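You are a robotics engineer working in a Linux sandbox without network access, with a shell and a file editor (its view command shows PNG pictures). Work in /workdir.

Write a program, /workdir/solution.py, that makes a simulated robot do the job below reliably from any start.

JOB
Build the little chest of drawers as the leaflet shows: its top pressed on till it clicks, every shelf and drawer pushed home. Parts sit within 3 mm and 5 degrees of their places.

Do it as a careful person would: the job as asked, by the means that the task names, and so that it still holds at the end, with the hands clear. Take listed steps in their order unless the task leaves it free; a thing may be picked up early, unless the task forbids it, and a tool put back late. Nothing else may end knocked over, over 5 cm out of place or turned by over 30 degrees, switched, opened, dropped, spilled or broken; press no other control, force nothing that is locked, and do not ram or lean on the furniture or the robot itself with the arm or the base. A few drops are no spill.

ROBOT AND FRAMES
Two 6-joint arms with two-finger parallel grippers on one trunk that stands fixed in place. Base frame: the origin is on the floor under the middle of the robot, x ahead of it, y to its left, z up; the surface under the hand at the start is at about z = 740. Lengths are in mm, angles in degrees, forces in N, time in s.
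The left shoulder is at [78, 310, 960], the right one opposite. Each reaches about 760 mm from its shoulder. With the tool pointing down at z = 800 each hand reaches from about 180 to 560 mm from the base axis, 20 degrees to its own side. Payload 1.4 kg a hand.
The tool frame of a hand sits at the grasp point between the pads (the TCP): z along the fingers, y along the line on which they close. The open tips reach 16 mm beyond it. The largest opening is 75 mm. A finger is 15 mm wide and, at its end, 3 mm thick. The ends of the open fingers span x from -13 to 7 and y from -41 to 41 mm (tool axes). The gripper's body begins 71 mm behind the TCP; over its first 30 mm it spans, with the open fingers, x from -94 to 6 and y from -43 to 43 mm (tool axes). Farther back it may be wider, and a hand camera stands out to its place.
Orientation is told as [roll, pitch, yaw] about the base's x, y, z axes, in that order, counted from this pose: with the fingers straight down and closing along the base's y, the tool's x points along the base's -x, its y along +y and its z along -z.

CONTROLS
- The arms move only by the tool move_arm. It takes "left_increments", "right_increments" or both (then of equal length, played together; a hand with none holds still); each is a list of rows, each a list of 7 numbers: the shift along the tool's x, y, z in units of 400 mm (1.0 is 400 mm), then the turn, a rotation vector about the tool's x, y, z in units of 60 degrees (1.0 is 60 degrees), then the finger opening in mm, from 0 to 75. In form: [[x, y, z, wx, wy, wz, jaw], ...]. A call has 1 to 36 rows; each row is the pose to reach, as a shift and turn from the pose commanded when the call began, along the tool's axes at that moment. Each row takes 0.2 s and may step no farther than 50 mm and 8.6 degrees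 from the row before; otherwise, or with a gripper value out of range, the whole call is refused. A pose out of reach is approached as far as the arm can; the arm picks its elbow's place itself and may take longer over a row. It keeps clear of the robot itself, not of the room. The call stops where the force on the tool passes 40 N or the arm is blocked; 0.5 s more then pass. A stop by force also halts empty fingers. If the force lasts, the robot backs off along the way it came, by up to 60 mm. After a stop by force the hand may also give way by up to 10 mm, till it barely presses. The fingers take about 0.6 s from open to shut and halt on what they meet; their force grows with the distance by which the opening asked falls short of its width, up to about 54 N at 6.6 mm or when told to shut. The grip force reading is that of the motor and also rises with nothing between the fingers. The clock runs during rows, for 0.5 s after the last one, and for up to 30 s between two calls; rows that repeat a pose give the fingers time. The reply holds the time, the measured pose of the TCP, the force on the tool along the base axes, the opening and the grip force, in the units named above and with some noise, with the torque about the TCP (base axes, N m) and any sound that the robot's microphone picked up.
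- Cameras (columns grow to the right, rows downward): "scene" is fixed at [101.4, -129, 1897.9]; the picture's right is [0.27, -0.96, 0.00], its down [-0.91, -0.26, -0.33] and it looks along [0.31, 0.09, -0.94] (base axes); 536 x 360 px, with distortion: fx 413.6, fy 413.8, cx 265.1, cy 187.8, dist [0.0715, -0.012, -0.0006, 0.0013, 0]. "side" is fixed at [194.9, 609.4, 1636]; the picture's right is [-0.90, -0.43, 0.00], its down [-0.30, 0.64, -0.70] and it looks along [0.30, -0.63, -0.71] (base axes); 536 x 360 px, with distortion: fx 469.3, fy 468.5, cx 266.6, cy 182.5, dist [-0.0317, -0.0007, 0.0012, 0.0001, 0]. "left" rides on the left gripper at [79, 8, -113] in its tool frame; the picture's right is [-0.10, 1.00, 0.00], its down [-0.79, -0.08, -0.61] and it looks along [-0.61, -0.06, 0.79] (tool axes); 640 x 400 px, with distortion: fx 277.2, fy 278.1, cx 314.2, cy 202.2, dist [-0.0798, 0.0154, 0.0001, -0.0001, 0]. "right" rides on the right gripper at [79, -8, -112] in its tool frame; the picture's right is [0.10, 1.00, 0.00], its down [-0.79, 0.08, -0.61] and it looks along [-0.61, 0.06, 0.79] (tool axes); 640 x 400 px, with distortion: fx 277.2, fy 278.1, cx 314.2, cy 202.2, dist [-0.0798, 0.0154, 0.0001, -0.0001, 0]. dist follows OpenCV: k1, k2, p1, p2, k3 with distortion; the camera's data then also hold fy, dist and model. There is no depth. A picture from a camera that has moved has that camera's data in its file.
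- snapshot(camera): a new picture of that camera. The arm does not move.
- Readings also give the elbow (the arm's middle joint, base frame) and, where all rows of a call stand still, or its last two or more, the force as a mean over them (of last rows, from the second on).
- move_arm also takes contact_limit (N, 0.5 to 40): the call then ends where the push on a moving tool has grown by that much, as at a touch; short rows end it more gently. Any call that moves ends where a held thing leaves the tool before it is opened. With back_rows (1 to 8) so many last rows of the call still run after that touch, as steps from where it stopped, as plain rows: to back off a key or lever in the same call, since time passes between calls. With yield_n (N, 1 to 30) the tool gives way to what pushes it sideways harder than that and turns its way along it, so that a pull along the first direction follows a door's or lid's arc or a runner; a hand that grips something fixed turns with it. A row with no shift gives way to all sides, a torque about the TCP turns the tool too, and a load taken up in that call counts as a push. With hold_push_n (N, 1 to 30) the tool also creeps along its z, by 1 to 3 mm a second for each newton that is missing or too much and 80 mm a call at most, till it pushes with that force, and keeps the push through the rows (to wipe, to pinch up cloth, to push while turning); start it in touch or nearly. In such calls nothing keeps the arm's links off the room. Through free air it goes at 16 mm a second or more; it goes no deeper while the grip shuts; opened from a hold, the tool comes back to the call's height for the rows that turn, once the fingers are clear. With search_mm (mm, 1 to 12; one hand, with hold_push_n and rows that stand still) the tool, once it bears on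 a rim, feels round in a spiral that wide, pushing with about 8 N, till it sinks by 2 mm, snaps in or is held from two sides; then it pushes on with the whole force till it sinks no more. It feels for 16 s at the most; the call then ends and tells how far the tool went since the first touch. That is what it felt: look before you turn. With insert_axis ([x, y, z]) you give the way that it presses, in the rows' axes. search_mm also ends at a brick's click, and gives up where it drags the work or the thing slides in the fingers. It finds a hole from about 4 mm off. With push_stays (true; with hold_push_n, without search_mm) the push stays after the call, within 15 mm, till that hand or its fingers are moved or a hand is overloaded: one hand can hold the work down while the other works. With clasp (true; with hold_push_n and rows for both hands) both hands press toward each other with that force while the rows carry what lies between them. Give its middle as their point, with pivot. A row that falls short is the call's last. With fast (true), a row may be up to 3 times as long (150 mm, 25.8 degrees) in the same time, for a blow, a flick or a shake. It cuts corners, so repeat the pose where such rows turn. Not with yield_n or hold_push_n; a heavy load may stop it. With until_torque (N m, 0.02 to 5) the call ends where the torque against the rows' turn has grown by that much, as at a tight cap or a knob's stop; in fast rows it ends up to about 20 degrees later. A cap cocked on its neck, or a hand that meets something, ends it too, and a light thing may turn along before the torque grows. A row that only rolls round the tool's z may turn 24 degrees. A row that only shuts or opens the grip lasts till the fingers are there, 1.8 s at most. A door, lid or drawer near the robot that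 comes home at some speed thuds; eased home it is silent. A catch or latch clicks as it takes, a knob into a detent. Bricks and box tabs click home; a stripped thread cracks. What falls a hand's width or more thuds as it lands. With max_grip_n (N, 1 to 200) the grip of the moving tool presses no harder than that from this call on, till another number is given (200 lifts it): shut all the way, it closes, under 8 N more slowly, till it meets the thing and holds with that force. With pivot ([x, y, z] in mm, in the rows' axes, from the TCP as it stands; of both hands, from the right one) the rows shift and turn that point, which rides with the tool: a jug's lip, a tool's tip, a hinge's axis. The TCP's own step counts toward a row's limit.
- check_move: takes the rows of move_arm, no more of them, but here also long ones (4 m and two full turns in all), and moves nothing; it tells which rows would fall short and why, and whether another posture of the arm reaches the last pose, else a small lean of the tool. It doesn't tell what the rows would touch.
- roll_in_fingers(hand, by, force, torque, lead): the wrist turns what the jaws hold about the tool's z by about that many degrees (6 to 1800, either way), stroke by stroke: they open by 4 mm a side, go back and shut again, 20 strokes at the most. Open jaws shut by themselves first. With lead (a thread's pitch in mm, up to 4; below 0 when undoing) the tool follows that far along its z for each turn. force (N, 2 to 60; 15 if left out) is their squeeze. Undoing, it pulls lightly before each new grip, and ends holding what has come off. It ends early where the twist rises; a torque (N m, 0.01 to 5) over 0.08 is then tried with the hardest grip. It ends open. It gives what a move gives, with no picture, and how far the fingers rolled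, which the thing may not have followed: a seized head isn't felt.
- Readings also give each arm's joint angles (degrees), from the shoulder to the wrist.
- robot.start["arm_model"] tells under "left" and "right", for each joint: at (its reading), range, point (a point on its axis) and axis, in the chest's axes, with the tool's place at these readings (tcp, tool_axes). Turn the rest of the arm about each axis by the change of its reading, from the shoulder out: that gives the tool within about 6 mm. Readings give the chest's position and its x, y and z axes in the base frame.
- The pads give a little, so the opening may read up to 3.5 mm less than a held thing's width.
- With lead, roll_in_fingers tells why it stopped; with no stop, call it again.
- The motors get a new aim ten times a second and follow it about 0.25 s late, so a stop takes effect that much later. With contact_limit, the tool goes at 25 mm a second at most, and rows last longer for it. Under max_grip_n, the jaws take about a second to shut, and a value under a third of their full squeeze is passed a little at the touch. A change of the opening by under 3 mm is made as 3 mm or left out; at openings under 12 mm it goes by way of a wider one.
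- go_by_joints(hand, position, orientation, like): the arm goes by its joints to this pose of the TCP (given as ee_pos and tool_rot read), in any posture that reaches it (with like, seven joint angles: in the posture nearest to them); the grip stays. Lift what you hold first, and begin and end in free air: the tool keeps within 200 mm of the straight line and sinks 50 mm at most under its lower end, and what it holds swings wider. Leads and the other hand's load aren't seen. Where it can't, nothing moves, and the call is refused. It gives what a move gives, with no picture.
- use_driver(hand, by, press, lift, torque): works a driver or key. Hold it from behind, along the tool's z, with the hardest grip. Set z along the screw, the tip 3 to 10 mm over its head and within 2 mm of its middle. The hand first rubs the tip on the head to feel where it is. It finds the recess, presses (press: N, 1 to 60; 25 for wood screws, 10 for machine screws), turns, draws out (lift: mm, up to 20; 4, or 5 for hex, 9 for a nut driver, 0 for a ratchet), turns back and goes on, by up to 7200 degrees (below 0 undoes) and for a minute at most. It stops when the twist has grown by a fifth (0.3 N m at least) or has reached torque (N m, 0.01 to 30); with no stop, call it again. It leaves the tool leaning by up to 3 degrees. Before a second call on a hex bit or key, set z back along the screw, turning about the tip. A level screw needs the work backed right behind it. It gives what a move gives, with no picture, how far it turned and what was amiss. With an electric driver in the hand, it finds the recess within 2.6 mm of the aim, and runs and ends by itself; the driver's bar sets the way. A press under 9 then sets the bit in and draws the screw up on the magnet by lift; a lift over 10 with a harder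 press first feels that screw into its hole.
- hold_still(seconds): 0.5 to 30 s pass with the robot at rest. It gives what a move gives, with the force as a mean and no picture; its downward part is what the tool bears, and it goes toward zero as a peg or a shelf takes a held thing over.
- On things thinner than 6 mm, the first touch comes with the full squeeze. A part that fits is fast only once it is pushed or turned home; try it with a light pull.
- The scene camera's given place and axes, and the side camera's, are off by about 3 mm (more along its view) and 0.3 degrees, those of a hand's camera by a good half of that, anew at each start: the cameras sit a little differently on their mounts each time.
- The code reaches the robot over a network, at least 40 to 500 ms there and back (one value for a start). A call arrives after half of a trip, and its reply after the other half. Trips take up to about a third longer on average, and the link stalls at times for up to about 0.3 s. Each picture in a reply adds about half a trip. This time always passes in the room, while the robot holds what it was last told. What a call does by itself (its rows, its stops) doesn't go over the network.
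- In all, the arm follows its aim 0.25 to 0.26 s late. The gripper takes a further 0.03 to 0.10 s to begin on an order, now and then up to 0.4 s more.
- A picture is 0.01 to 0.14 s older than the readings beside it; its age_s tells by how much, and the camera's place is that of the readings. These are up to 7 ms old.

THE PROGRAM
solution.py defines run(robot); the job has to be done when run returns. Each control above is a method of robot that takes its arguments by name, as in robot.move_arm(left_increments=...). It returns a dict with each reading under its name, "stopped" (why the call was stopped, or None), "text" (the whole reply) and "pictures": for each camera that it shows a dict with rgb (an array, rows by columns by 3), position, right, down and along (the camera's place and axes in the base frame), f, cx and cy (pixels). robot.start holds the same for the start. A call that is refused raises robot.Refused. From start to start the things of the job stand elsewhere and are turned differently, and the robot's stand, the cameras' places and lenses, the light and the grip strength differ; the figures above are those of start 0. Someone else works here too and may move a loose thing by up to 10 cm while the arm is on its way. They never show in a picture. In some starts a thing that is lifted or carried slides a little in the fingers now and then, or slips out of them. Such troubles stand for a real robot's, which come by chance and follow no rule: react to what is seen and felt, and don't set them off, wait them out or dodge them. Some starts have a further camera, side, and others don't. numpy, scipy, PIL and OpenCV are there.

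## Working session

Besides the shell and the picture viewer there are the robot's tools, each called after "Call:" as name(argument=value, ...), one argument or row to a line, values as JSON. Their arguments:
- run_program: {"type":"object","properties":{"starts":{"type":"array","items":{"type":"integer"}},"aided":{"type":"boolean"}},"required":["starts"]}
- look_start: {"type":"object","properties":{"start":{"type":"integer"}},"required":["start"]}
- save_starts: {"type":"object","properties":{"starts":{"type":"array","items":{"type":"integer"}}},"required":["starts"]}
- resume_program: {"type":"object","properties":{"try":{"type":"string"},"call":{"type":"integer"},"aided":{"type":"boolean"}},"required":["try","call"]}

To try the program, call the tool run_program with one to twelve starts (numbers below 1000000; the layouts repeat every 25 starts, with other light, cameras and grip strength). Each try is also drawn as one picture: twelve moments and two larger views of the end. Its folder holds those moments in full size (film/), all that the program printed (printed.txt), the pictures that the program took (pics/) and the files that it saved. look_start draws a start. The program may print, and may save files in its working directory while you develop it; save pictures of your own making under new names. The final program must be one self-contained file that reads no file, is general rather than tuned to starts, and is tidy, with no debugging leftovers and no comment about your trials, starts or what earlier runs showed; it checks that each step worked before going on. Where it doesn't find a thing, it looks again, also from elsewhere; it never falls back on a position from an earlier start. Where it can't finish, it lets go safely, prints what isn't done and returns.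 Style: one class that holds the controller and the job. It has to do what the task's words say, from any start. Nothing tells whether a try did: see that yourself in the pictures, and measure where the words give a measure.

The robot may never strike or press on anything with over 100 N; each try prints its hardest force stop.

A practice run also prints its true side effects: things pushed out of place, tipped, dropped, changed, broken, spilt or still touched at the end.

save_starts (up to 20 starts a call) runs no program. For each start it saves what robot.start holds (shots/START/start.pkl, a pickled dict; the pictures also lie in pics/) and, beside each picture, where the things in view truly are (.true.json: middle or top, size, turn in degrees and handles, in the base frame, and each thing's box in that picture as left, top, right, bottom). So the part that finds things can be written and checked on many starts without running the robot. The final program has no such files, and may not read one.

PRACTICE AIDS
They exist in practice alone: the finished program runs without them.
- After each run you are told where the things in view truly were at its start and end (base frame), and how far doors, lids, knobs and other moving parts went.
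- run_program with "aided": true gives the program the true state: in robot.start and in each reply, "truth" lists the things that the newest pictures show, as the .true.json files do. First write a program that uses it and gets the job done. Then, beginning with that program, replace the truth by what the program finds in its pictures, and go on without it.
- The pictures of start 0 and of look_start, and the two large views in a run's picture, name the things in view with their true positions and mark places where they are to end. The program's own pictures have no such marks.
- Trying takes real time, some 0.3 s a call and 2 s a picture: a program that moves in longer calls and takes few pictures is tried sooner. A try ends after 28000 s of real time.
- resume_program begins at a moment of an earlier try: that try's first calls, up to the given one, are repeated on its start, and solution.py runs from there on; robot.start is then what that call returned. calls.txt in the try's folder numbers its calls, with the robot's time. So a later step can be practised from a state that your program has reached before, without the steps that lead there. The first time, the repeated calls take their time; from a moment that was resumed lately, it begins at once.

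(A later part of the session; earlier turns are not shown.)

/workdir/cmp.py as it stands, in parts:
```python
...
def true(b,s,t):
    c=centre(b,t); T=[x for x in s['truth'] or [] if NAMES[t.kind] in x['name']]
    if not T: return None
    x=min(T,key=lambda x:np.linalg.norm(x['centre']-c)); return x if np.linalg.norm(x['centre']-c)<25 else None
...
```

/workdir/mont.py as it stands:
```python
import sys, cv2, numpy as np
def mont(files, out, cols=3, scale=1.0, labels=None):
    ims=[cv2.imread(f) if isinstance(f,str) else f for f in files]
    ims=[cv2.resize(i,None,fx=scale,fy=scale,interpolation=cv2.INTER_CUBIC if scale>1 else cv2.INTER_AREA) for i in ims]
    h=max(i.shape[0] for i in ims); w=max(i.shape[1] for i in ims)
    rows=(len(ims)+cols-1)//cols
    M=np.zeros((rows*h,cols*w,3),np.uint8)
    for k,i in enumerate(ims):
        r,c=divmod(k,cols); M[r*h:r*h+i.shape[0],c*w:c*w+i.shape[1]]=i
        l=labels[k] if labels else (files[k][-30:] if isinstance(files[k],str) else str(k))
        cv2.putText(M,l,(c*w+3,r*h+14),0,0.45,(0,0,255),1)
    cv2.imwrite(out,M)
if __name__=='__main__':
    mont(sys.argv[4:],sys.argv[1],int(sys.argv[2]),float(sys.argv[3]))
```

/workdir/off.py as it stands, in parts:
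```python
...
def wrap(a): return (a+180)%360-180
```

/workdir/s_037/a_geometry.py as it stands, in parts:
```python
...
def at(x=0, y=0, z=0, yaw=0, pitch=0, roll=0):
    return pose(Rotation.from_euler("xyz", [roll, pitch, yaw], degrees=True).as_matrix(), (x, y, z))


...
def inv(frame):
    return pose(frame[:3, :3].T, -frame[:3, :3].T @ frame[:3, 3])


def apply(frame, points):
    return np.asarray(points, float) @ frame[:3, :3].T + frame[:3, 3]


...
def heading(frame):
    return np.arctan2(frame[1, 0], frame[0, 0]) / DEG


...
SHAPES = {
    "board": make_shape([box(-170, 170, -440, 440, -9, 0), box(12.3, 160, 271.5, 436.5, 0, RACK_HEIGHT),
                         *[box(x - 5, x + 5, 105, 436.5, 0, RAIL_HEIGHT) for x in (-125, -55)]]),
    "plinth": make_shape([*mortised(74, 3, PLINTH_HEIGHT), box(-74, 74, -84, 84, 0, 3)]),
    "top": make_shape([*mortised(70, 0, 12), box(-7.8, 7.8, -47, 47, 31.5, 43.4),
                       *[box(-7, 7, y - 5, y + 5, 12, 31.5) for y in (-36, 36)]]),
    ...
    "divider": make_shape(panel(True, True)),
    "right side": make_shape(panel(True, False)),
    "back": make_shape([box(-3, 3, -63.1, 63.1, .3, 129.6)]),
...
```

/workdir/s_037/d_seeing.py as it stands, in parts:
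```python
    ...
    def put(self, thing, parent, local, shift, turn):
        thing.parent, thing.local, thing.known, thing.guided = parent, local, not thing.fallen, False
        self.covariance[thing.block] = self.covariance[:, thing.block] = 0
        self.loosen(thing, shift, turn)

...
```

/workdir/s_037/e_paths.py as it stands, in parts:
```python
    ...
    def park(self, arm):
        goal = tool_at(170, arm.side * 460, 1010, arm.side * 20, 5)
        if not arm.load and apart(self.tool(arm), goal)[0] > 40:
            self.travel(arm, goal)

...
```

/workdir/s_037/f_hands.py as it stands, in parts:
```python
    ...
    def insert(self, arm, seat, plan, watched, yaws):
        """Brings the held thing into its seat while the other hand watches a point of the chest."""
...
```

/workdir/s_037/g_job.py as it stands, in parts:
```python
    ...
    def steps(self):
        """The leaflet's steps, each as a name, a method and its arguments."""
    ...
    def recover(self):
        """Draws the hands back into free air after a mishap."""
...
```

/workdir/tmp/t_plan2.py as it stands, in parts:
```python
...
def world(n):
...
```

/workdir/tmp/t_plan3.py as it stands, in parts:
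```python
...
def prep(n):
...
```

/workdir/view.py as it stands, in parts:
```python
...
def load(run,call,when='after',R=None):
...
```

View /workdir/tmp/a.png

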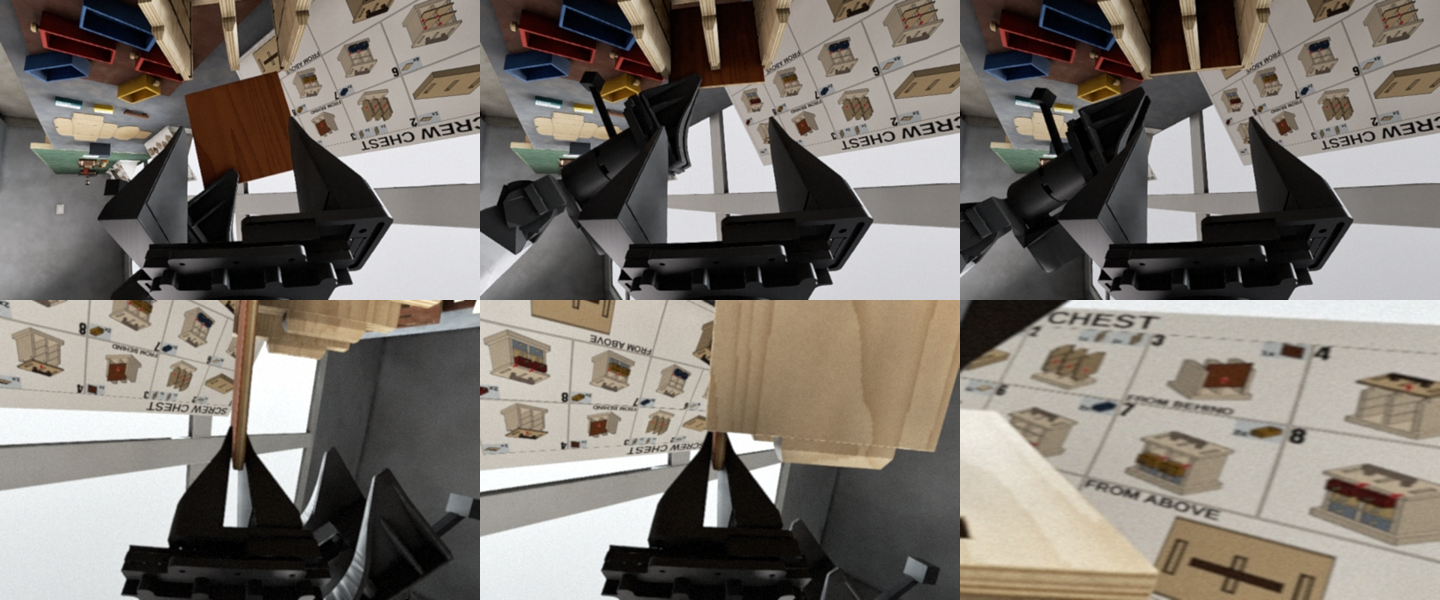

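Call:
run_program(
  starts=[2210,2211,2212,2213,2214,2215,2216,2217,2218,2219],
)

```text
start 2210: the program ran to its end; ended at 1864 s after 890 calls; force stops 0; side effects: none; picture: runs/038_start2210/film.png
truly, at the start (base frame, mm): chest side middle [506.0, 328.0, 833.0], turned -90.0 degrees; chest divider middle [500.0, 284.0, 833.0], turned -90.0 degrees; chest side middle [506.0, 240.0, 833.0], turned -90.0 degrees; chest back panel middle [500.0, 367.0, 820.0], turned 0.0 degrees; chest shelf middle [325.0, 350.0, 761.0], turned -90.0 degrees; chest shelf middle [325.0, 264.0, 761.0], turned -90.0 degrees; chest shelf middle [325.0, 178.0, 761.0], turned -90.0 degrees; chest shelf middle [325.0, 92.0, 761.0], turned -90.0 degrees; blue screw drawer middle [344.0, -460.0, 768.0], turned 33.0 degrees; blue screw drawer middle [492.0, -210.0, 768.0], turned -90.0 degrees; yellow screw drawer middle [319.0, -163.0, 768.0], turned 17.0 degrees; yellow screw drawer middle [564.0, -418.0, 768.0], turned -41.0 degrees; red screw drawer middle [493.0, -295.0, 768.0], turned -90.0 degrees; red screw drawer middle [323.0, -295.0, 768.0], turned -102.0 degrees; chest top middle [495.0, 127.0, 771.0], turned 0.0 degrees; chest plinth middle [480.0, -60.0, 761.0], turned -90.0 degrees
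truly, at the end (base frame, mm): chest side middle [559.0, -28.0, 835.0], turned -140.0 degrees; chest divider middle [505.0, -66.0, 835.0], turned -140.0 degrees; chest side middle [459.0, -113.0, 835.0], turned -140.0 degrees; chest back panel middle [545.0, -114.0, 838.0], turned -140.0 degrees; chest shelf middle [531.0, -46.0, 861.0], turned -140.0 degrees; chest shelf middle [481.0, -88.0, 861.0], turned -140.0 degrees; chest shelf middle [531.0, -46.0, 815.0], turned -140.0 degrees; chest shelf middle [481.0, -88.0, 815.0], turned -140.0 degrees; blue screw drawer middle [526.0, -40.0, 792.0], turned -140.0 degrees; blue screw drawer middle [477.0, -82.0, 792.0], turned -140.0 degrees; yellow screw drawer middle [527.0, -40.0, 837.0], turned -140.0 degrees; yellow screw drawer middle [476.0, -83.0, 837.0], turned -140.0 degrees; red screw drawer middle [527.0, -40.0, 883.0], turned -140.0 degrees; red screw drawer middle [477.0, -83.0, 883.0], turned -140.0 degrees; chest top middle [505.0, -66.0, 926.0], turned 40.0 degrees; hinge box middle [310.0, -685.0, 748.0], turned -6.0 degrees

start 2211: the program ran to its end; ended at 1793 s after 806 calls; force stops 0; side effects: none; picture: runs/038_start2211/film.png
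truly, at the start (base frame, mm): chest side middle [556.0, 278.0, 833.0], turned -90.0 degrees; chest divider middle [550.0, 234.0, 833.0], turned -90.0 degrees; chest side middle [556.0, 190.0, 833.0], turned -90.0 degrees; chest back panel middle [550.0, 317.0, 820.0], turned 0.0 degrees; chest shelf middle [375.0, 300.0, 761.0], turned -90.0 degrees; chest shelf middle [375.0, 214.0, 761.0], turned -90.0 degrees; chest shelf middle [375.0, 128.0, 761.0], turned -90.0 degrees; chest shelf middle [375.0, 42.0, 761.0], turned -90.0 degrees; blue screw drawer middle [364.0, -351.0, 768.0], turned 71.0 degrees; blue screw drawer middle [542.0, -260.0, 768.0], turned -90.0 degrees; yellow screw drawer middle [371.0, -157.0, 768.0], turned 37.0 degrees; yellow screw drawer middle [515.0, -454.0, 768.0], turned -153.0 degrees; red screw drawer middle [543.0, -345.0, 768.0], turned -90.0 degrees; red screw drawer middle [352.0, -512.0, 768.0], turned 93.0 degrees; chest top middle [545.0, 77.0, 771.0], turned 0.0 degrees; chest parts board middle [465.0, -100.0, 755.0], turned -90.0 degrees
truly, at the end (base frame, mm): chest side middle [589.0, -13.0, 835.0], turned -134.0 degrees; chest divider middle [539.0, -56.0, 835.0], turned -134.0 degrees; chest side middle [497.0, -108.0, 835.0], turned -134.0 degrees; chest back panel middle [584.0, -100.0, 838.0], turned -134.0 degrees; chest shelf middle [562.0, -34.0, 861.0], turned -134.0 degrees; chest shelf middle [516.0, -81.0, 861.0], turned -134.0 degrees; chest shelf middle [562.0, -34.0, 815.0], turned -134.0 degrees; chest shelf middle [516.0, -80.0, 815.0], turned -134.0 degrees; blue screw drawer middle [512.0, -75.0, 792.0], turned -134.0 degrees; blue screw drawer middle [558.0, -28.0, 792.0], turned -134.0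 degrees; yellow screw drawer middle [558.0, -28.0, 837.0], turned -134.0 degrees; yellow screw drawer middle [511.0, -75.0, 837.0], turned -134.0 degrees; red screw drawer middle [558.0, -28.0, 883.0], turned -134.0 degrees; red screw drawer middle [512.0, -76.0, 883.0], turned -134.0 degrees; chest top middle [538.0, -56.0, 926.0], turned 46.0 degrees; hinge box middle [360.0, -735.0, 748.0], turned -6.0 degrees
While trying to slide a red drawer in, the drawer is not where it was.
While trying to slide a red drawer in, the drawer is not where it was.
While trying to slide a red drawer in, the drawer has slid in the fingers.

start 2212: the program ran to its end; ended at 1842 s after 830 calls; force stops 0; side effects: none; picture: runs/038_start2212/film.png
truly, at the start (base frame, mm): chest side middle [556.0, 178.0, 833.0], turned -90.0 degrees; chest divider middle [550.0, 134.0, 833.0], turned -90.0 degrees; chest side middle [556.0, 90.0, 833.0], turned -90.0 degrees; chest back panel middle [550.0, 217.0, 820.0], turned 0.0 degrees; chest shelf middle [375.0, 200.0, 761.0], turned -90.0 degrees; chest shelf middle [375.0, 114.0, 761.0], turned -90.0 degrees; chest shelf middle [375.0, 28.0, 761.0], turned -90.0 degrees; chest shelf middle [375.0, -58.0, 761.0], turned -90.0 degrees; blue screw drawer middle [344.0, -581.0, 768.0], turned 76.0 degrees; blue screw drawer middle [542.0, -360.0, 768.0], turned -90.0 degrees; yellow screw drawer middle [339.0, -188.0, 768.0], turned 42.0 degrees; yellow screw drawer middle [551.0, -605.0, 768.0], turned -106.0 degrees; red screw drawer middle [543.0, -445.0, 768.0], turned -90.0 degrees; red screw drawer middle [320.0, -386.0, 768.0], turned 31.0 degrees; chest top middle [556.0, -30.0, 771.0], turned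 -170.0 degrees; hinge box middle [360.0, -835.0, 748.0], turned -6.0 degrees
truly, at the end (base frame, mm): chest side middle [582.0, -109.0, 835.0], turned -136.0 degrees; chest divider middle [530.0, -151.0, 835.0], turned -136.0 degrees; chest side middle [487.0, -201.0, 835.0], turned -136.0 degrees; chest back panel middle [574.0, -195.0, 838.0], turned -136.0 degrees; chest shelf middle [554.0, -128.0, 861.0], turned -136.0 degrees; chest shelf middle [507.0, -174.0, 861.0], turned -136.0 degrees; chest shelf middle [554.0, -129.0, 815.0], turned -136.0 degrees; chest shelf middle [507.0, -174.0, 815.0], turned -136.0 degrees; blue screw drawer middle [550.0, -123.0, 792.0], turned -136.0 degrees; blue screw drawer middle [502.0, -170.0, 792.0], turned -136.0 degrees; yellow screw drawer middle [550.0, -123.0, 837.0], turned -136.0 degrees; yellow screw drawer middle [502.0, -170.0, 837.0], turned -136.0 degrees; red screw drawer middle [550.0, -124.0, 883.0], turned -136.0 degrees; red screw drawer middle [502.0, -170.0, 883.0], turned -136.0 degrees; chest top middle [530.0, -151.0, 926.0], turned -136.0 degrees
While trying to slide a yellow drawer in, the drawer is not where it was.

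start 2213: the program ran to its end; ended at 1664 s after 785 calls; force stops 0; side effects: none; picture: runs/038_start2213/film.png
truly, at the start (base frame, mm): chest side middle [556.0, 178.0, 833.0], turned -90.0 degrees; chest divider middle [550.0, 134.0, 833.0], turned -90.0 degrees; chest side middle [556.0, 90.0, 833.0], turned -90.0 degrees; chest back panel middle [550.0, 217.0, 820.0], turned 0.0 degrees; chest shelf middle [375.0, 200.0, 761.0], turned -90.0 degrees; chest shelf middle [375.0, 114.0, 761.0], turned -90.0 degrees; chest shelf middle [375.0, 28.0, 761.0], turned -90.0 degrees; chest shelf middle [375.0, -58.0, 761.0], turned -90.0 degrees; blue screw drawer middle [323.0, -558.0, 768.0], turned -141.0 degrees; blue screw drawer middle [542.0, -360.0, 768.0], turned -90.0 degrees; yellow screw drawer middle [353.0, -193.0, 768.0], turned 49.0 degrees; yellow screw drawer middle [554.0, -606.0, 768.0], turned -21.0 degrees; red screw drawer middle [543.0, -445.0, 768.0], turned -90.0 degrees; red screw drawer middle [383.0, -445.0, 768.0], turned -90.0 degrees; chest top middle [545.0, -23.0, 771.0], turned 0.0 degrees; chest parts board middle [465.0, -200.0, 755.0], turned -90.0 degrees
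truly, at the end (base frame, mm): chest side middle [581.0, -111.0, 835.0], turned -135.0 degrees; chest divider middle [530.0, -154.0, 835.0], turned -135.0 degrees; chest side middle [488.0, -205.0, 835.0], turned -135.0 degrees; chest back panel middle [575.0, -198.0, 838.0], turned -135.0 degrees; chest shelf middle [554.0, -131.0, 861.0], turned -135.0 degrees; chest shelf middle [508.0, -178.0, 861.0], turned -135.0 degrees; chest shelf middle [554.0, -131.0, 815.0], turned -135.0 degrees; chest shelf middle [508.0, -177.0, 815.0], turned -135.0 degrees; blue screw drawer middle [550.0, -126.0, 792.0], turned -135.0 degrees; blue screw drawer middle [503.0, -173.0, 792.0], turned -135.0 degrees; yellow screw drawer middle [549.0, -126.0, 837.0], turned -135.0 degrees; yellow screw drawer middle [503.0, -173.0, 837.0], turned -135.0 degrees; red screw drawer middle [550.0, -126.0, 883.0], turned -135.0 degrees; red screw drawer middle [503.0, -173.0, 883.0], turned -135.0 degrees; chest top middle [530.0, -153.0, 926.0], turned 45.0 degrees
While trying to slide a yellow drawer in, the drawer is not where it was.

start 2214: the program ran to its end; ended at 2001 s after 896 calls; force stops 0; side effects: none; picture: runs/038_start2214/film.png
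truly, at the start (base frame, mm): chest side middle [556.0, 178.0, 833.0], turned -90.0 degrees; chest divider middle [550.0, 134.0, 833.0], turned -90.0 degrees; chest side middle [556.0, 90.0, 833.0], turned -90.0 degrees; chest back panel middle [550.0, 217.0, 820.0], turned 0.0 degrees; chest shelf middle [375.0, 200.0, 761.0], turned -90.0 degrees; chest shelf middle [375.0, 114.0, 761.0], turned -90.0 degrees; chest shelf middle [375.0, 28.0, 761.0], turned -90.0 degrees; chest shelf middle [375.0, -58.0, 761.0], turned -90.0 degrees; blue screw drawer middle [389.0, -576.0, 768.0], turned -69.0 degrees; blue screw drawer middle [355.0, -179.0, 768.0], turned -6.0 degrees; yellow screw drawer middle [364.0, -337.0, 768.0], turned 170.0 degrees; yellow screw drawer middle [542.0, -560.0, 768.0], turned -36.0 degrees; red screw drawer middle [556.0, -363.0, 768.0], turned 61.0 degrees; red screw drawer middle [383.0, -445.0, 768.0], turned -90.0 degrees; chest top middle [545.0, -23.0, 771.0], turned 0.0 degrees; chest parts board middle [465.0, -200.0, 755.0], turned -90.0 degrees
truly, at the end (base frame, mm): chest side middle [577.0, -75.0, 835.0], turned -130.0 degrees; chest divider middle [531.0, -122.0, 835.0], turned -130.0 degrees; chest side middle [493.0, -176.0, 835.0], turned -130.0 degrees; chest back panel middle [578.0, -162.0, 838.0], turned -130.0 degrees; chest shelf middle [553.0, -97.0, 861.0], turned -130.0 degrees; chest shelf middle [510.0, -148.0, 861.0], turned -130.0 degrees; chest shelf middle [552.0, -97.0, 815.0], turned -130.0 degrees; chest shelf middle [510.0, -147.0, 815.0], turned -130.0 degrees; blue screw drawer middle [504.0, -144.0, 792.0], turned -130.0 degrees; blue screw drawer middle [548.0, -92.0, 792.0], turned -130.0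 degrees; yellow screw drawer middle [548.0, -92.0, 837.0], turned -130.0 degrees; yellow screw drawer middle [505.0, -143.0, 837.0], turned -130.0 degrees; red screw drawer middle [505.0, -144.0, 883.0], turned -130.0 degrees; red screw drawer middle [547.0, -93.0, 883.0], turned -130.0 degrees; chest top middle [530.0, -121.0, 926.0], turned 50.0 degrees
While trying to slide a blue drawer in, the drawer slipped.
While trying to slide a red drawer in, the drawer is not where it was.
While trying to slide a red drawer in, the drawer is not where it was.

start 2215: the program ran to its end; ended at 1987 s after 845 calls; force stops 0; side effects: none; picture: runs/038_start2215/film.png
truly, at the start (base frame, mm): chest side middle [556.0, 178.0, 833.0], turned -90.0 degrees; chest divider middle [550.0, 134.0, 833.0], turned -90.0 degrees; chest side middle [556.0, 90.0, 833.0], turned -90.0 degrees; chest back panel middle [550.0, 217.0, 820.0], turned 0.0 degrees; chest shelf middle [375.0, 200.0, 761.0], turned -90.0 degrees; chest shelf middle [375.0, 114.0, 761.0], turned -90.0 degrees; chest shelf middle [375.0, 28.0, 761.0], turned -90.0 degrees; chest shelf middle [375.0, -58.0, 761.0], turned -90.0 degrees; blue screw drawer middle [380.0, -626.0, 768.0], turned -91.0 degrees; blue screw drawer middle [542.0, -360.0, 768.0], turned -90.0 degrees; yellow screw drawer middle [346.0, -199.0, 768.0], turned -42.0 degrees; yellow screw drawer middle [618.0, -600.0, 768.0], turned 26.0 degrees; red screw drawer middle [543.0, -445.0, 768.0], turned -90.0 degrees; red screw drawer middle [337.0, -388.0, 768.0], turned 64.0 degrees; chest top middle [545.0, -23.0, 771.0], turned 0.0 degrees; chest parts board middle [465.0, -200.0, 755.0], turned -90.0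 degrees
truly, at the end (base frame, mm): chest side middle [596.0, -122.0, 835.0], turned -135.0 degrees; chest divider middle [544.0, -164.0, 835.0], turned -136.0 degrees; chest side middle [502.0, -214.0, 835.0], turned -135.0 degrees; chest back panel middle [588.0, -208.0, 838.0], turned -135.0 degrees; chest shelf middle [569.0, -142.0, 861.0], turned -135.0 degrees; chest shelf middle [522.0, -188.0, 861.0], turned -135.0 degrees; chest shelf middle [569.0, -142.0, 815.0], turned -135.0 degrees; chest shelf middle [522.0, -188.0, 815.0], turned -136.0 degrees; blue screw drawer middle [517.0, -183.0, 792.0], turned -135.0 degrees; blue screw drawer middle [564.0, -136.0, 792.0], turned -135.0 degrees; yellow screw drawer middle [517.0, -183.0, 837.0], turned -136.0 degrees; yellow screw drawer middle [564.0, -136.0, 837.0], turned -135.0 degrees; red screw drawer middle [565.0, -136.0, 883.0], turned -135.0 degrees; red screw drawer middle [517.0, -183.0, 883.0], turned -135.0 degrees; chest top middle [544.0, -164.0, 926.0], turned 45.0 degrees
While trying to slide a red drawer in, the drawer is not where it was.

start 2216: the program ran to its end; ended at 2041 s after 825 calls; force stops 0; side effects: none; picture: runs/038_start2216/film.png
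truly, at the start (base frame, mm): chest side middle [556.0, 228.0, 833.0], turned -90.0 degrees; chest divider middle [550.0, 184.0, 833.0], turned -90.0 degrees; chest side middle [556.0, 140.0, 833.0], turned -90.0 degrees; chest back panel middle [550.0, 267.0, 820.0], turned 0.0 degrees; chest shelf middle [375.0, 250.0, 761.0], turned -90.0 degrees; chest shelf middle [375.0, 164.0, 761.0], turned -90.0 degrees; chest shelf middle [375.0, 78.0, 761.0], turned -90.0 degrees; chest shelf middle [375.0, -8.0, 761.0], turned -90.0 degrees; blue screw drawer middle [332.0, -493.0, 768.0], turned -69.0 degrees; blue screw drawer middle [542.0, -310.0, 768.0], turned -90.0 degrees; yellow screw drawer middle [336.0, -170.0, 768.0], turned -114.0 degrees; yellow screw drawer middle [564.0, -546.0, 768.0], turned 167.0 degrees; red screw drawer middle [543.0, -395.0, 768.0], turned -90.0 degrees; red screw drawer middle [395.0, -323.0, 768.0], turned 57.0 degrees; chest top middle [545.0, 27.0, 771.0], turned 0.0 degrees; hinge box middle [360.0, -785.0, 748.0], turned -6.0 degrees
truly, at the end (base frame, mm): chest side middle [587.0, -110.0, 835.0], turned -140.0 degrees; chest divider middle [533.0, -148.0, 835.0], turned -140.0 degrees; chest side middle [487.0, -195.0, 835.0], turned -140.0 degrees; chest back panel middle [574.0, -195.0, 838.0], turned -140.0 degrees; chest shelf middle [559.0, -127.0, 861.0], turned -140.0 degrees; chest shelf middle [509.0, -170.0, 861.0], turned -140.0 degrees; chest shelf middle [558.0, -127.0, 815.0], turned -139.0 degrees; chest shelf middle [509.0, -170.0, 815.0], turned -140.0 degrees; blue screw drawer middle [554.0, -121.0, 792.0], turned -140.0 degrees; blue screw drawer middle [504.0, -164.0, 792.0], turned -140.0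 degrees; yellow screw drawer middle [554.0, -122.0, 837.0], turned -140.0 degrees; yellow screw drawer middle [504.0, -164.0, 837.0], turned -140.0 degrees; red screw drawer middle [505.0, -164.0, 883.0], turned -140.0 degrees; red screw drawer middle [555.0, -122.0, 883.0], turned -140.0 degrees; chest top middle [533.0, -147.0, 926.0], turned 40.0 degrees

start 2217: the program ran to its end; ended at 1851 s after 799 calls; force stops 0; side effects: none; picture: runs/038_start2217/film.png
truly, at the start (base frame, mm): chest side middle [556.0, 178.0, 833.0], turned -90.0 degrees; chest divider middle [550.0, 134.0, 833.0], turned -90.0 degrees; chest side middle [556.0, 90.0, 833.0], turned -90.0 degrees; chest back panel middle [550.0, 217.0, 820.0], turned 0.0 degrees; chest shelf middle [375.0, 200.0, 761.0], turned -90.0 degrees; chest shelf middle [375.0, 114.0, 761.0], turned -90.0 degrees; chest shelf middle [375.0, 28.0, 761.0], turned -90.0 degrees; chest shelf middle [375.0, -58.0, 761.0], turned -90.0 degrees; blue screw drawer middle [570.0, -529.0, 768.0], turned -94.0 degrees; blue screw drawer middle [520.0, -403.0, 768.0], turned -31.0 degrees; yellow screw drawer middle [373.0, -190.0, 768.0], turned 39.0 degrees; yellow screw drawer middle [389.0, -619.0, 768.0], turned 76.0 degrees; red screw drawer middle [374.0, -364.0, 768.0], turned 93.0 degrees; red screw drawer middle [383.0, -445.0, 768.0], turned -90.0 degrees; chest top middle [545.0, -23.0, 771.0], turned 0.0 degrees; hinge box middle [360.0, -835.0, 748.0], turned -6.0 degrees
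truly, at the end (base frame, mm): chest side middle [582.0, -109.0, 835.0], turned -134.0 degrees; chest divider middle [532.0, -152.0, 835.0], turned -135.0 degrees; chest side middle [490.0, -203.0, 835.0], turned -135.0 degrees; chest back panel middle [576.0, -195.0, 838.0], turned -134.0 degrees; chest shelf middle [555.0, -129.0, 861.0], turned -134.0 degrees; chest shelf middle [509.0, -176.0, 861.0], turned -134.0 degrees; chest shelf middle [555.0, -129.0, 815.0], turned -134.0 degrees; chest shelf middle [509.0, -176.0, 815.0], turned -135.0 degrees; blue screw drawer middle [550.0, -124.0, 792.0], turned -134.0 degrees; blue screw drawer middle [504.0, -172.0, 792.0], turned -135.0 degrees; yellow screw drawer middle [504.0, -171.0, 837.0], turned -135.0 degrees; yellow screw drawer middle [550.0, -124.0, 837.0], turned -135.0 degrees; red screw drawer middle [550.0, -125.0, 883.0], turned -134.0 degrees; red screw drawer middle [504.0, -172.0, 883.0], turned -135.0 degrees; chest top middle [531.0, -152.0, 926.0], turned 46.0 degrees

start 2218: the program ran to its end; ended at 2160 s after 924 calls; force stops 0; side effects: none; picture: runs/038_start2218/film.png
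truly, at the start (base frame, mm): chest side middle [506.0, 328.0, 833.0], turned -90.0 degrees; chest divider middle [500.0, 284.0, 833.0], turned -90.0 degrees; chest side middle [506.0, 240.0, 833.0], turned -90.0 degrees; chest back panel middle [500.0, 367.0, 820.0], turned 0.0 degrees; chest shelf middle [325.0, 350.0, 761.0], turned -90.0 degrees; chest shelf middle [325.0, 264.0, 761.0], turned -90.0 degrees; chest shelf middle [325.0, 178.0, 761.0], turned -90.0 degrees; chest shelf middle [325.0, 92.0, 761.0], turned -90.0 degrees; blue screw drawer middle [341.0, -430.0, 768.0], turned 9.0 degrees; blue screw drawer middle [493.0, -210.0, 768.0], turned -90.0 degrees; yellow screw drawer middle [278.0, -188.0, 768.0], turned 146.0 degrees; yellow screw drawer middle [538.0, -417.0, 768.0], turned 17.0 degrees; red screw drawer middle [493.0, -295.0, 768.0], turned -90.0 degrees; red screw drawer middle [238.0, -366.0, 766.0], turned -4.0 degrees; chest top middle [495.0, 127.0, 771.0], turned 0.0 degrees; hinge box middle [310.0, -685.0, 748.0], turned -6.0 degrees
truly, at the end (base frame, mm): chest side middle [560.0, -19.0, 835.0], turned -139.0 degrees; chest divider middle [506.0, -58.0, 835.0], turned -139.0 degrees; chest side middle [461.0, -106.0, 835.0], turned -139.0 degrees; chest back panel middle [547.0, -105.0, 838.0], turned -139.0 degrees; chest shelf middle [532.0, -38.0, 861.0], turned -139.0 degrees; chest shelf middle [482.0, -80.0, 861.0], turned -139.0 degrees; chest shelf middle [532.0, -37.0, 815.0], turned -139.0 degrees; chest shelf middle [483.0, -80.0, 815.0], turned -139.0 degrees; blue screw drawer middle [478.0, -75.0, 792.0], turned -139.0 degrees; blue screw drawer middle [528.0, -32.0, 792.0], turned -139.0 degrees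; yellow screw drawer middle [527.0, -32.0, 837.0], turned -139.0 degrees; yellow screw drawer middle [478.0, -75.0, 837.0], turned -139.0 degrees; red screw drawer middle [478.0, -75.0, 883.0], turned -139.0 degrees; red screw drawer middle [527.0, -32.0, 883.0], turned -139.0 degrees; chest top middle [506.0, -58.0, 926.0], turned 41.0 degrees; hinge box middle [310.0, -685.0, 748.0], turned -6.0 degrees
While trying to slide a yellow drawer in, the drawer is not where it was.

start 2219: the program ran to its end; ended at 1713 s after 851 calls; force stops 0; side effects: none; picture: runs/038_start2219/film.png
truly, at the start (base frame, mm): chest side middle [506.0, 278.0, 833.0], turned -90.0 degrees; chest divider middle [500.0, 234.0, 833.0], turned -90.0 degrees; chest side middle [506.0, 190.0, 833.0], turned -90.0 degrees; chest back panel middle [500.0, 317.0, 820.0], turned 0.0 degrees; chest shelf middle [325.0, 300.0, 761.0], turned -90.0 degrees; chest shelf middle [325.0, 214.0, 761.0], turned -90.0 degrees; chest shelf middle [325.0, 128.0, 761.0], turned -90.0 degrees; chest shelf middle [325.0, 42.0, 761.0], turned -90.0 degrees; blue screw drawer middle [288.0, -147.0, 768.0], turned -172.0 degrees; blue screw drawer middle [480.0, -249.0, 768.0], turned -78.0 degrees; yellow screw drawer middle [332.0, -260.0, 768.0], turned -90.0 degrees; yellow screw drawer middle [496.0, -455.0, 768.0], turned -157.0 degrees; red screw drawer middle [349.0, -506.0, 768.0], turned -9.0 degrees; red screw drawer middle [354.0, -363.0, 768.0], turned -68.0 degrees; chest top middle [495.0, 77.0, 771.0], turned 0.0 degrees; chest parts board middle [415.0, -100.0, 755.0], turned -90.0 degrees
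truly, at the end (base frame, mm): chest side middle [547.0, -55.0, 835.0], turned -135.0 degrees; chest divider middle [496.0, -98.0, 835.0], turned -135.0 degrees; chest side middle [454.0, -148.0, 835.0], turned -135.0 degrees; chest back panel middle [540.0, -142.0, 838.0], turned -135.0 degrees; chest shelf middle [519.0, -75.0, 861.0], turned -135.0 degrees; chest shelf middle [473.0, -122.0, 861.0], turned -135.0 degrees; chest shelf middle [520.0, -75.0, 815.0], turned -135.0 degrees; chest shelf middle [473.0, -122.0, 815.0], turned -135.0 degrees; blue screw drawer middle [468.0, -117.0, 792.0], turned -135.0 degrees; blue screw drawer middle [516.0, -70.0, 792.0], turned -135.0 degrees; yellow screw drawer middle [515.0, -70.0, 837.0], turned -135.0 degrees; yellow screw drawer middle [468.0, -117.0, 837.0], turned -135.0 degrees; red screw drawer middle [516.0, -70.0, 883.0], turned -135.0 degrees; red screw drawer middle [468.0, -117.0, 883.0], turned -135.0 degrees; chest top middle [496.0, -97.0, 926.0], turned 45.0 degrees; hinge box middle [310.0, -735.0, 748.0], turned -6.0 degrees
```

```bash
cd /workdir
cat tmp/t_plan3.py; cat off.py | head -60; ls shots | wc -l
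```

```text
import sys; sys.path.insert(0,'/workdir'); sys.path.insert(0,'/workdir/tmp')
from t_plan2 import *
import os; SHOW=os.environ.get('SHOW')
def prep(n):
    b=world(n); b.mishaps=0
    for t in b.things: t.fallen=False; t.guided=False; t.tumbled=False
    for a in b.arms: a.focus=np.zeros(3); a.in_step=True; a.width=0
    def follow(arm,path,tremor=None,push=None):
        arm.joints=np.array(path[-1]); arm.command=arm.joints.copy(); arm.gap=arm.jaw if not arm.load else arm.gap
    b.follow=follow
    b.look=lambda arm: None
    def set_jaw(arm,jaw,rows=4):
        arm.jaw=float(jaw); arm.gap=b._w if jaw==0 else jaw
    b.set_jaw=set_jaw
    g0=b.grasp
    def grasp(arm,thing,grip):
        b._w=grip.width-1
        k=[i for i,g in enumerate(FITTING_GRIPS.get(thing.kind,(0,PLINTH_GRIPS))[1]) if g is grip]
        k='F%d'%k[0] if k else [i for i,g in enumerate(all_grips(thing.kind)) if g is grip][0]
        b.log.append('%s%s%s%s'%(arm.hand[0],thing.kind[0],k,'H' if holder(thing) else ''))
        g0(arm,thing,grip)
    b.grasp=grasp
    l0=b.lift
    def lift(arm,thing,grip):
        z=b.place(thing)[2,3]; l0(arm,thing,grip)
        if thing.kind not in FACE_HEIGHT: b.log.append('^%.0f'%(b.place(thing)[2,3]-z))
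    b.lift=lift
    r0=b.route
    def route(arm,goal,points):
        t=time.process_time(); r=r0(arm,goal,points); b.rt.append((time.process_time()-t,len(r)))
        if arm.load and arm.load.kind in ('drawer','shelf') and SHOW:
            q=np.vstack([np.linspace(p,q,8) for p,q in zip(r,r[1:])]); P=apply(inv(b.board.local),forward(arm,q)[0][:,:3,3]); k=P[:,2].argmax()
            if arm.hand=='right' or len(r)>2: print('  ',arm.hand[0],arm.load.kind[0],len(r),P[0].astype(int),'top',P[k].astype(int),'u',P[:,0].min().astype(int),P[:,0].max().astype(int),'%.1fs'%b.rt[-1][0])
        return r
    b.route=route
    b.log=[]; b.rt=[]
    b.heard=''
    def press(arm,f): b.heard='snap'
    b.press=press
    b.look_both=lambda arm,thing: 1.
    def verify(arm,thing,seat,tol): b.put(thing,b.plinth,seat,.4,.3)
    b.verify=verify
    t0=b.try_entry
    def try_entry(arm,seat,plan,sc):
        t0(arm,seat,plan,sc); b.settle(arm,b.chest()@seat@plan.goal@inv(arm.load.local),1,1); return True
    b.try_entry=try_entry
    for t in b.things: t.support=1
    return b
if __name__=='__main__':
  for n in map(int,sys.argv[1:]):
    b=prep(n); t0=time.time()
    b.put(b.top,None,b.board.local@at(80,177,0,-90),1,1)
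    for a in b.arms: b.park(a)
    for name,step,*args in list(b.steps())[1:]:
        try: step(*args)
        except RuntimeError as e:
            b.log.append('!!%s: %s'%(name,e))
            break
        b.log.append('|')
    C=b.plinth.local
    print(n,'b',b.board.local[:2,3].astype(int),'site',(inv(b.board.local)@C)[:2,3].astype(int),round(heading(C)),''.join(b.log),'routes %d max %.1fs'%(len(b.rt),max(b.rt)[0]),'%.0fs'%(time.time()-t0),flush=True)
import os; os.environ['OMP_NUM_THREADS']=os.environ['OPENBLAS_NUM_THREADS']='1'
import sys,pickle,time,json,glob; sys.path.insert(0,'/workdir')
from core import *
from mont import mont
cv2.setNumThreads(1)
np.set_printoptions(precision=2,suppress=True,linewidth=170)
class Fake:
    Refused=KeyError
    def __init__(s,start): s.start=start; s.pic=None
    def snapshot(s,camera): return {'pictures':{camera:s.pic or s.start['pictures'][camera]}}
def overlay(b,view,scale=1.5,crop=None,lines=True):
    im=cv2.resize((view.rgb[:,:,::-1]*255).astype(np.uint8),None,fx=scale,fy=scale,interpolation=cv2.INTER_CUBIC)
    if lines:
      m=b.stretches(view,[t for t in b.things if t.known])
      for o,uv in zip(m.owner,m.uv):
        p,q=(((uv+.5)*scale-.5)*16).round().astype(int); cv2.line(im,tuple(p),tuple(q),[(0,255,0),(255,0,255),(255,255,0)][o%3],1,cv2.LINE_AA,4)
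    if view.name!='scene': im=im[::-1,::-1].copy()
    return im if crop is None else im[int(crop[1]*scale):int(crop[3]*scale),int(crop[0]*scale):int(crop[2]*scale)].copy()
def wrap(a): return (a+180)%360-180
25
```

```bash
cd /workdir && cat tmp/t_plan2.py | head -40; python - <<'EOF'
import sys; sys.path.insert(0,'/workdir')
from off import *
for n in range(25):
    T={}
    for f in glob.glob(f'shots/{n}/pics/*.true.json'):
        J=json.load(open(f)); J=J if isinstance(J,list) else J.get('things',J)
        for t in J: T[(t['name'],tuple(np.round(t['centre'])))]=t
    T=list(T.values()); div=[t for t in T if 'divider' in t['name']][0]; B=np.array(div['centre'][:2])-(85,334)
    f=lambda t:'(%d,%d,%d)'%(*(np.array(t['centre'][:2])-B),wrap(t['yaw']+90))
    st=pickle.load(open(f'shots/{n}/start.pkl','rb'))
    print(n,B.astype(int),'top',*[f(t) for t in T if 'top' in t['name']],'|',*[t['name'][0]+f(t) for t in sorted(T,key=lambda t:t['name']) if 'drawer' in t['name']],*[t['name'][:9]+f(t) for t in T if not t['name'].startswith(('chest','hinge')) and 'drawer' not in t['name']])
EOF
```

```text
from off import *
W=pickle.load(open('tmp/worlds.pkl','rb'))
def world(n):
    b,T,_=W[n]; b=pickle.loads(pickle.dumps(b))
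    for t in b.things: t.shape=SHAPES[t.kind]; t.fallen=False
    sh=[x for x in T if 'shelf' in x['name']]; top=max(sh,key=lambda x:x['centre'][1])['centre']
    b.board.local=at(top[0]+90,top[1]-400,749)
    for k,s in enumerate(b.shelves): b.put(s,None,b.board.local@at(-90,142+86*k,9),1,1)
    b.put(b.plinth,None,b.board.local@at(65,-10),1,1); b.top.known=False
    D=[x for x in T if 'screw drawer' in x['name']]; U=[]
    for x in D:
        if not any(np.linalg.norm(np.subtract(x['centre'],u['centre']))<5 for u in U): U.append(x)
    assert len(U)==6,(n,len(U))
    for d in b.drawers:
        x=[u for u in U if d.colour in u['name']][0]; U.remove(x)
        b.put(d,None,at(*x['centre'][:2],749,x['yaw']+90)@at(8),1,1)
    return b
def assemble(b):
    b.put(b.plinth,None,b.choose_site(),1,1)
    for u,y in zip(b.uprights,(-66,0,66)): b.put(u,b.plinth,at(0,y,24),1,1)
    b.put(b.back,b.plinth,at(61.6,0,24),1,1); b.put(b.top,b.plinth,at(z=154.6),1,1)
class Stop(Exception): pass
if __name__=='__main__':
  for n in map(int,sys.argv[1:]):
    b=world(n); assemble(b); C=b.plinth.local; t0=time.time()
    wm=[min(b.reach_margin(a,C@np.array(WORK_POSES[a.hand]))) for a in b.arms]
    o='%d b%s site %s %d work %s sh'%(n,b.board.local[:2,3].astype(int),C[:2,3].astype(int),round(heading(C)),np.round(wm).astype(int))
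    def grasp(arm,thing,ch,targets=()):
        m=b.grip_merits(arm,thing,ch,b.place(thing),targets); b.k=np.minimum(m,8).argmax(); raise Stop
    b.grasp=grasp
    for t in b.shelves+b.drawers:
        o+=' '
        for _ in range(4):
            m=b.grip_merits(b.left,t,FRONT_GRIPS[t.kind],b.place(t)).max()
            if m>4: o+='D'; break
            try: b.restage(t)
            except Stop: o+='%s%d/%d'%(b.plan[1].hand[0],b.plan[0],b.k); t.local=b.plan[2]
        t.known=False
        if t is b.shelves[-1]: o+=' |'
    print(o,'%.0fs'%(time.time()-t0),flush=True)
0 [ 465 -150] top (80,177,90) | b(-26,-401,-110) b(77,-160,0) r(78,-245,0) r(-82,-245,0) y(-84,-131,74) y(87,-407,-66)
1 [ 465 -100] top (80,177,90) | b(-161,-259,-105) b(77,-160,0) r(103,-257,15) r(-58,-181,-95) y(-92,-41,-14) y(58,-401,-113)
2 [ 465 -200] top (80,177,90) | b(-149,-336,-106) b(77,-160,0) r(78,-245,0) r(-125,-6,102) y(-83,-160,0) y(80,-360,-121)
3 [ 465 -100] top (80,177,90) | b(-82,-330,0) b(125,-181,-162) r(-122,-117,-91) r(164,-358,3) y(-116,-401,-179) y(49,-378,-96)
4 [ 465 -200] top (80,177,90) | b(-91,-117,133) b(77,-160,0) r(78,-245,0) r(-82,-245,0) y(-129,27,163) y(117,-355,-89)
5 [ 465 -100] top (80,177,90) | b(-122,-369,41) b(-12,-164,176) r(78,-245,0) r(-82,-245,0) y(-77,-47,-121) y(69,-392,-118)
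6 [ 465 -100] top (80,177,90) | b(-92,-395,24) b(77,-160,0) r(78,-245,0) r(-75,-202,140) y(-94,-50,10) y(113,-354,-145)
7 [415 -50] top (108,164,-88) | b(-119,-378,151) b(78,-160,0) r(79,-295,0) r(-82,-245,0) y(-117,-150,148) y(81,-408,-52)
8 [ 465 -200] top (80,177,90) | b(-126,-133,18) b(77,-160,0) r(-87,-415,17) r(-82,-245,0) y(-129,22,-4) y(55,-402,-57)
9 [ 415 -100] top (80,177,90) | b(-116,-319,-177) b(77,-160,0) r(78,-245,0) r(-93,-236,-177) y(-91,-79,132) y(-31,-430,43)
10 [415 -50] top (80,177,90) | b(-71,-410,123) b(77,-160,0) r(78,-245,0) r(-92,-245,-12) y(-96,-113,107) y(149,-368,49)
11 [ 465 -100] top (80,177,90) | b(-101,-251,161) b(77,-160,0) r(78,-245,0) r(-113,-412,-177) y(-94,-57,127) y(50,-354,-63)
12 [ 465 -200] top (91,170,-80) | b(-121,-381,166) b(77,-160,0) r(78,-245,0) r(-145,-186,121) y(-126,12,132) y(86,-405,-16)
13 [ 465 -200] top (80,177,90) | b(-142,-358,-51) b(77,-160,0) r(78,-245,0) r(-82,-245,0) y(-112,7,139) y(89,-406,69)
14 [ 465 -200] top (80,177,90) | b(-76,-376,21) b(-110,21,84) r(91,-163,151) r(-82,-245,0) y(-101,-137,-100) y(77,-360,54)
15 [ 465 -200] top (80,177,90) | b(-85,-426,-1) b(77,-160,0) r(78,-245,0) r(-128,-188,154) y(-119,1,48) y(153,-400,116)
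16 [ 465 -150] top (80,177,90) | b(-133,-343,21) b(77,-160,0) r(78,-245,0) r(-70,-173,147) y(-129,-20,-24) y(99,-396,-103)
17 [ 465 -200] top (80,177,90) | b(105,-329,-4) b(55,-203,59) r(-91,-164,-177) r(-82,-245,0) y(-92,10,129) y(-76,-419,166)
18 [415 -50] top (80,177,90) | b(-74,-380,99) b(78,-160,0) r(78,-245,0) r(-177,-316,86) y(-137,-138,-124) y(123,-367,107)
19 [ 415 -100] top (80,177,90) | b(-127,-47,-82) b(65,-149,12) r(-66,-406,81) r(-61,-263,22) y(-83,-160,0) y(81,-355,-67)
20 [ 465 -200] top (80,177,90) | b(-81,-363,67) b(-115,-91,-69) r(116,-210,-17) r(-82,-245,0) y(-116,50,-167) y(95,-379,163)
21 [ 415 -100] top (80,177,90) | b(-148,-389,-112) b(77,-160,0) r(78,-245,0) r(-39,-341,93) y(-115,-164,-86) y(96,-358,-5)
22 [ 465 -200] top (80,177,90) | b(-134,-360,-144) b(-117,63,-177) r(100,-279,-161) r(-82,-245,0) y(-141,-71,112) y(70,-420,-114)
23 [ 465 -200] top (80,177,90) | b(-82,-330,0) b(77,-160,0) r(-7,-407,176) r(-86,-225,134) y(-152,20,85) y(99,-326,-1)
24 [ 465 -150] top (80,177,90) | b(-114,-366,168) b(-73,-7,-81) r(78,-245,0) r(-82,-245,0) y(-96,-145,-180) y(53,-366,-71)
```

```bash
cd /workdir && cat > tmp/syn.py <<'EOF'
import sys; sys.path.insert(0,'/workdir'); sys.path.insert(0,'/workdir/tmp')
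from t_plan3 import *
def outline(kind):
    lo,hi=SHAPES[kind].low,SHAPES[kind].high
    c=np.array([[lo[0],lo[1]],[hi[0],lo[1]],[hi[0],hi[1]],[lo[0],hi[1]]]); return np.c_[np.vstack([np.linspace(a,b,20) for a,b in zip(c,np.roll(c,1,0))]),np.zeros(80)]
def gap(k1,f1,k2,f2):
    def one(k1,f1,k2,f2):
        p=apply(inv(f2)@f1,outline(k1))[:,:2]; d=np.maximum(SHAPES[k2].low[:2]-p,p-SHAPES[k2].high[:2]); return np.where(d.max(1)<0,d.max(1),np.linalg.norm(np.maximum(d,0),axis=1)).min()
    return min(one(k1,f1,k2,f2),one(k2,f2,k1,f1))
NOM=[(-74,-330),(85,-160),(-75,-160),(86,-330),(86,-245),(-74,-245)]
def layout(rng,margin):
    fixed=[('plinth',at(65,-10))]+[('shelf',at(-90,142+86*k)) for k in range(4)]+[('right side',at(85,v)) for v in (277,290,334,378)]
    items=[['top',at(80,177,0,90)]]+[['drawer',at(*p)] for p in NOM]
    for i in rng.permutation(7):
        if rng.random()<(.6 if i else .5):
            for _ in range(60):
                kind=items[i][0]; c=items[i][1][:2,3]+rng.uniform(-230,230,2)
                f=at(*c,0,rng.uniform(-180,180)); m=apply(f,(-8*(i>0),0,0))
                p=apply(f,outline(kind))
                if not(-165<m[0]<165 and -432<m[1]<260 and p[:,0].min()>-205 and p[:,0].max()<200): continue
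                if all(gap(kind,f,k,g)>margin for k,g in fixed+[x for j,x in enumerate(items) if j!=i]): items[i][1]=f; break
    return items
if __name__=='__main__':
  if sys.argv[1]=='gaps':
    for n in range(25):
        b=world(n); B=inv(b.board.local); it=[('drawer',B@d.local) for d in b.drawers]+[('plinth',at(65,-10)),('shelf',at(-90,142))]
        print(n,sorted(round(gap(*it[i],*it[j])) for i in range(6) for j in range(i+1,8))[:3],end='; ')
    sys.exit()
  for seed in range(int(sys.argv[1]),int(sys.argv[2])):
    rng=np.random.default_rng(seed); b=prep(seed%25); t0=time.time()
    B=[(415,-50),(415,-100),(465,-100),(465,-150),(465,-200),(415,-150),(465,-50),(465,-250)][rng.choice(8,p=[.15,.15,.16,.15,.2,.07,.06,.06])]
    items=layout(rng,float(sys.argv[3])); b.board.local=at(*B,749)
    for k,s in enumerate(b.shelves): b.put(s,None,b.board.local@at(-90,142+86*k,9),1,1)
    b.put(b.plinth,None,b.board.local@at(65,-10),1,1)
    for t,(k,f) in zip([b.top]+b.drawers,items): b.put(t,None,b.board.local@f,1,1)
    b.scan=lambda:None; b.look=lambda arm:SimpleNamespace(trusted=True)
    for a in b.arms: b.park(a)
    errs=[]; ok=True
    for name,step,*args in list(b.steps())[1:-1]:
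        for b.mishaps in range(8):
            try: step(*args); break
            except RuntimeError as e:
                errs.append('%s: %s'%(name,e)); b.recover()
        else: ok=False; break
        b.log.append('|')
    f=items[0][1]
    print(seed,'OK' if ok else 'FAIL',B,'top',f[:2,3].astype(int),round(heading(f)),'site',(inv(b.board.local)@b.plinth.local)[:2,3].astype(int),round(heading(b.plinth.local)),len(errs),sorted(set(errs)),''.join(b.log),'%.0fs'%(time.time()-t0),flush=True)
EOF
python tmp/syn.py gaps
```

```text
0 [18, 18, 30]; 1 [13, 30, 32]; 2 [20, 30, 33]; 3 [18, 18, 42]; 4 [19, 30, 33]; 5 [12, 22, 25]; 6 [16, 21, 26]; 7 [13, 20, 31]; 8 [31, 40, 44]; 9 [25, 30, 33]; 10 [33, 33, 36]; 11 [13, 25, 33]; 12 [33, 34, 40]; 13 [26, 30, 33]; 14 [13, 15, 23]; 15 [33, 40, 45]; 16 [13, 30, 33]; 17 [16, 22, 26]; 18 [26, 33, 40]; 19 [14, 16, 19]; 20 [22, 22, 38]; 21 [30, 33, 34]; 22 [20, 30, 32]; 23 [14, 21, 27]; 24 [25, 28, 30]; 
```

```bash
cd /workdir && ls -la solution.py && wc -l solution.py && diff -r s s_037 && echo "s == s_037" && cat build.sh && cp solution.py /tmp/sol_before.py && md5sum solution.py && ls
```

```text
-rw-r--r-- 1 agent agent 123303 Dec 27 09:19 solution.py
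2253 solution.py
s == s_037
#!/bin/bash
# build.sh [dev files...]: core.py = the program; solution.py = core + dev files
cd /workdir; cat s/[a-z]_*.py > core.py; cat core.py "$@" > solution.py
rm -rf tmp/tickets; mkdir -p tmp/tickets; chmod 777 tmp/tickets
db8d0d4218457ccfe1f0ed3db6fd33e6  solution.py
build.sh
cmp.py
core.py
dev.py
ed.py
fitall.py
fitarm.py
fiterr.py
fitgeo.py
fitk.py
geo.py
lg.sh
mont.py
off.py
pics
reach.py
runs
s
s_018
s_023
s_031
s_034
s_036
s_037
shots
solution.py
src
start0
t1.py
t_edges.py
t_scene.py
t_site.py
tmp
tools_truth.py
view.py
x.py
```

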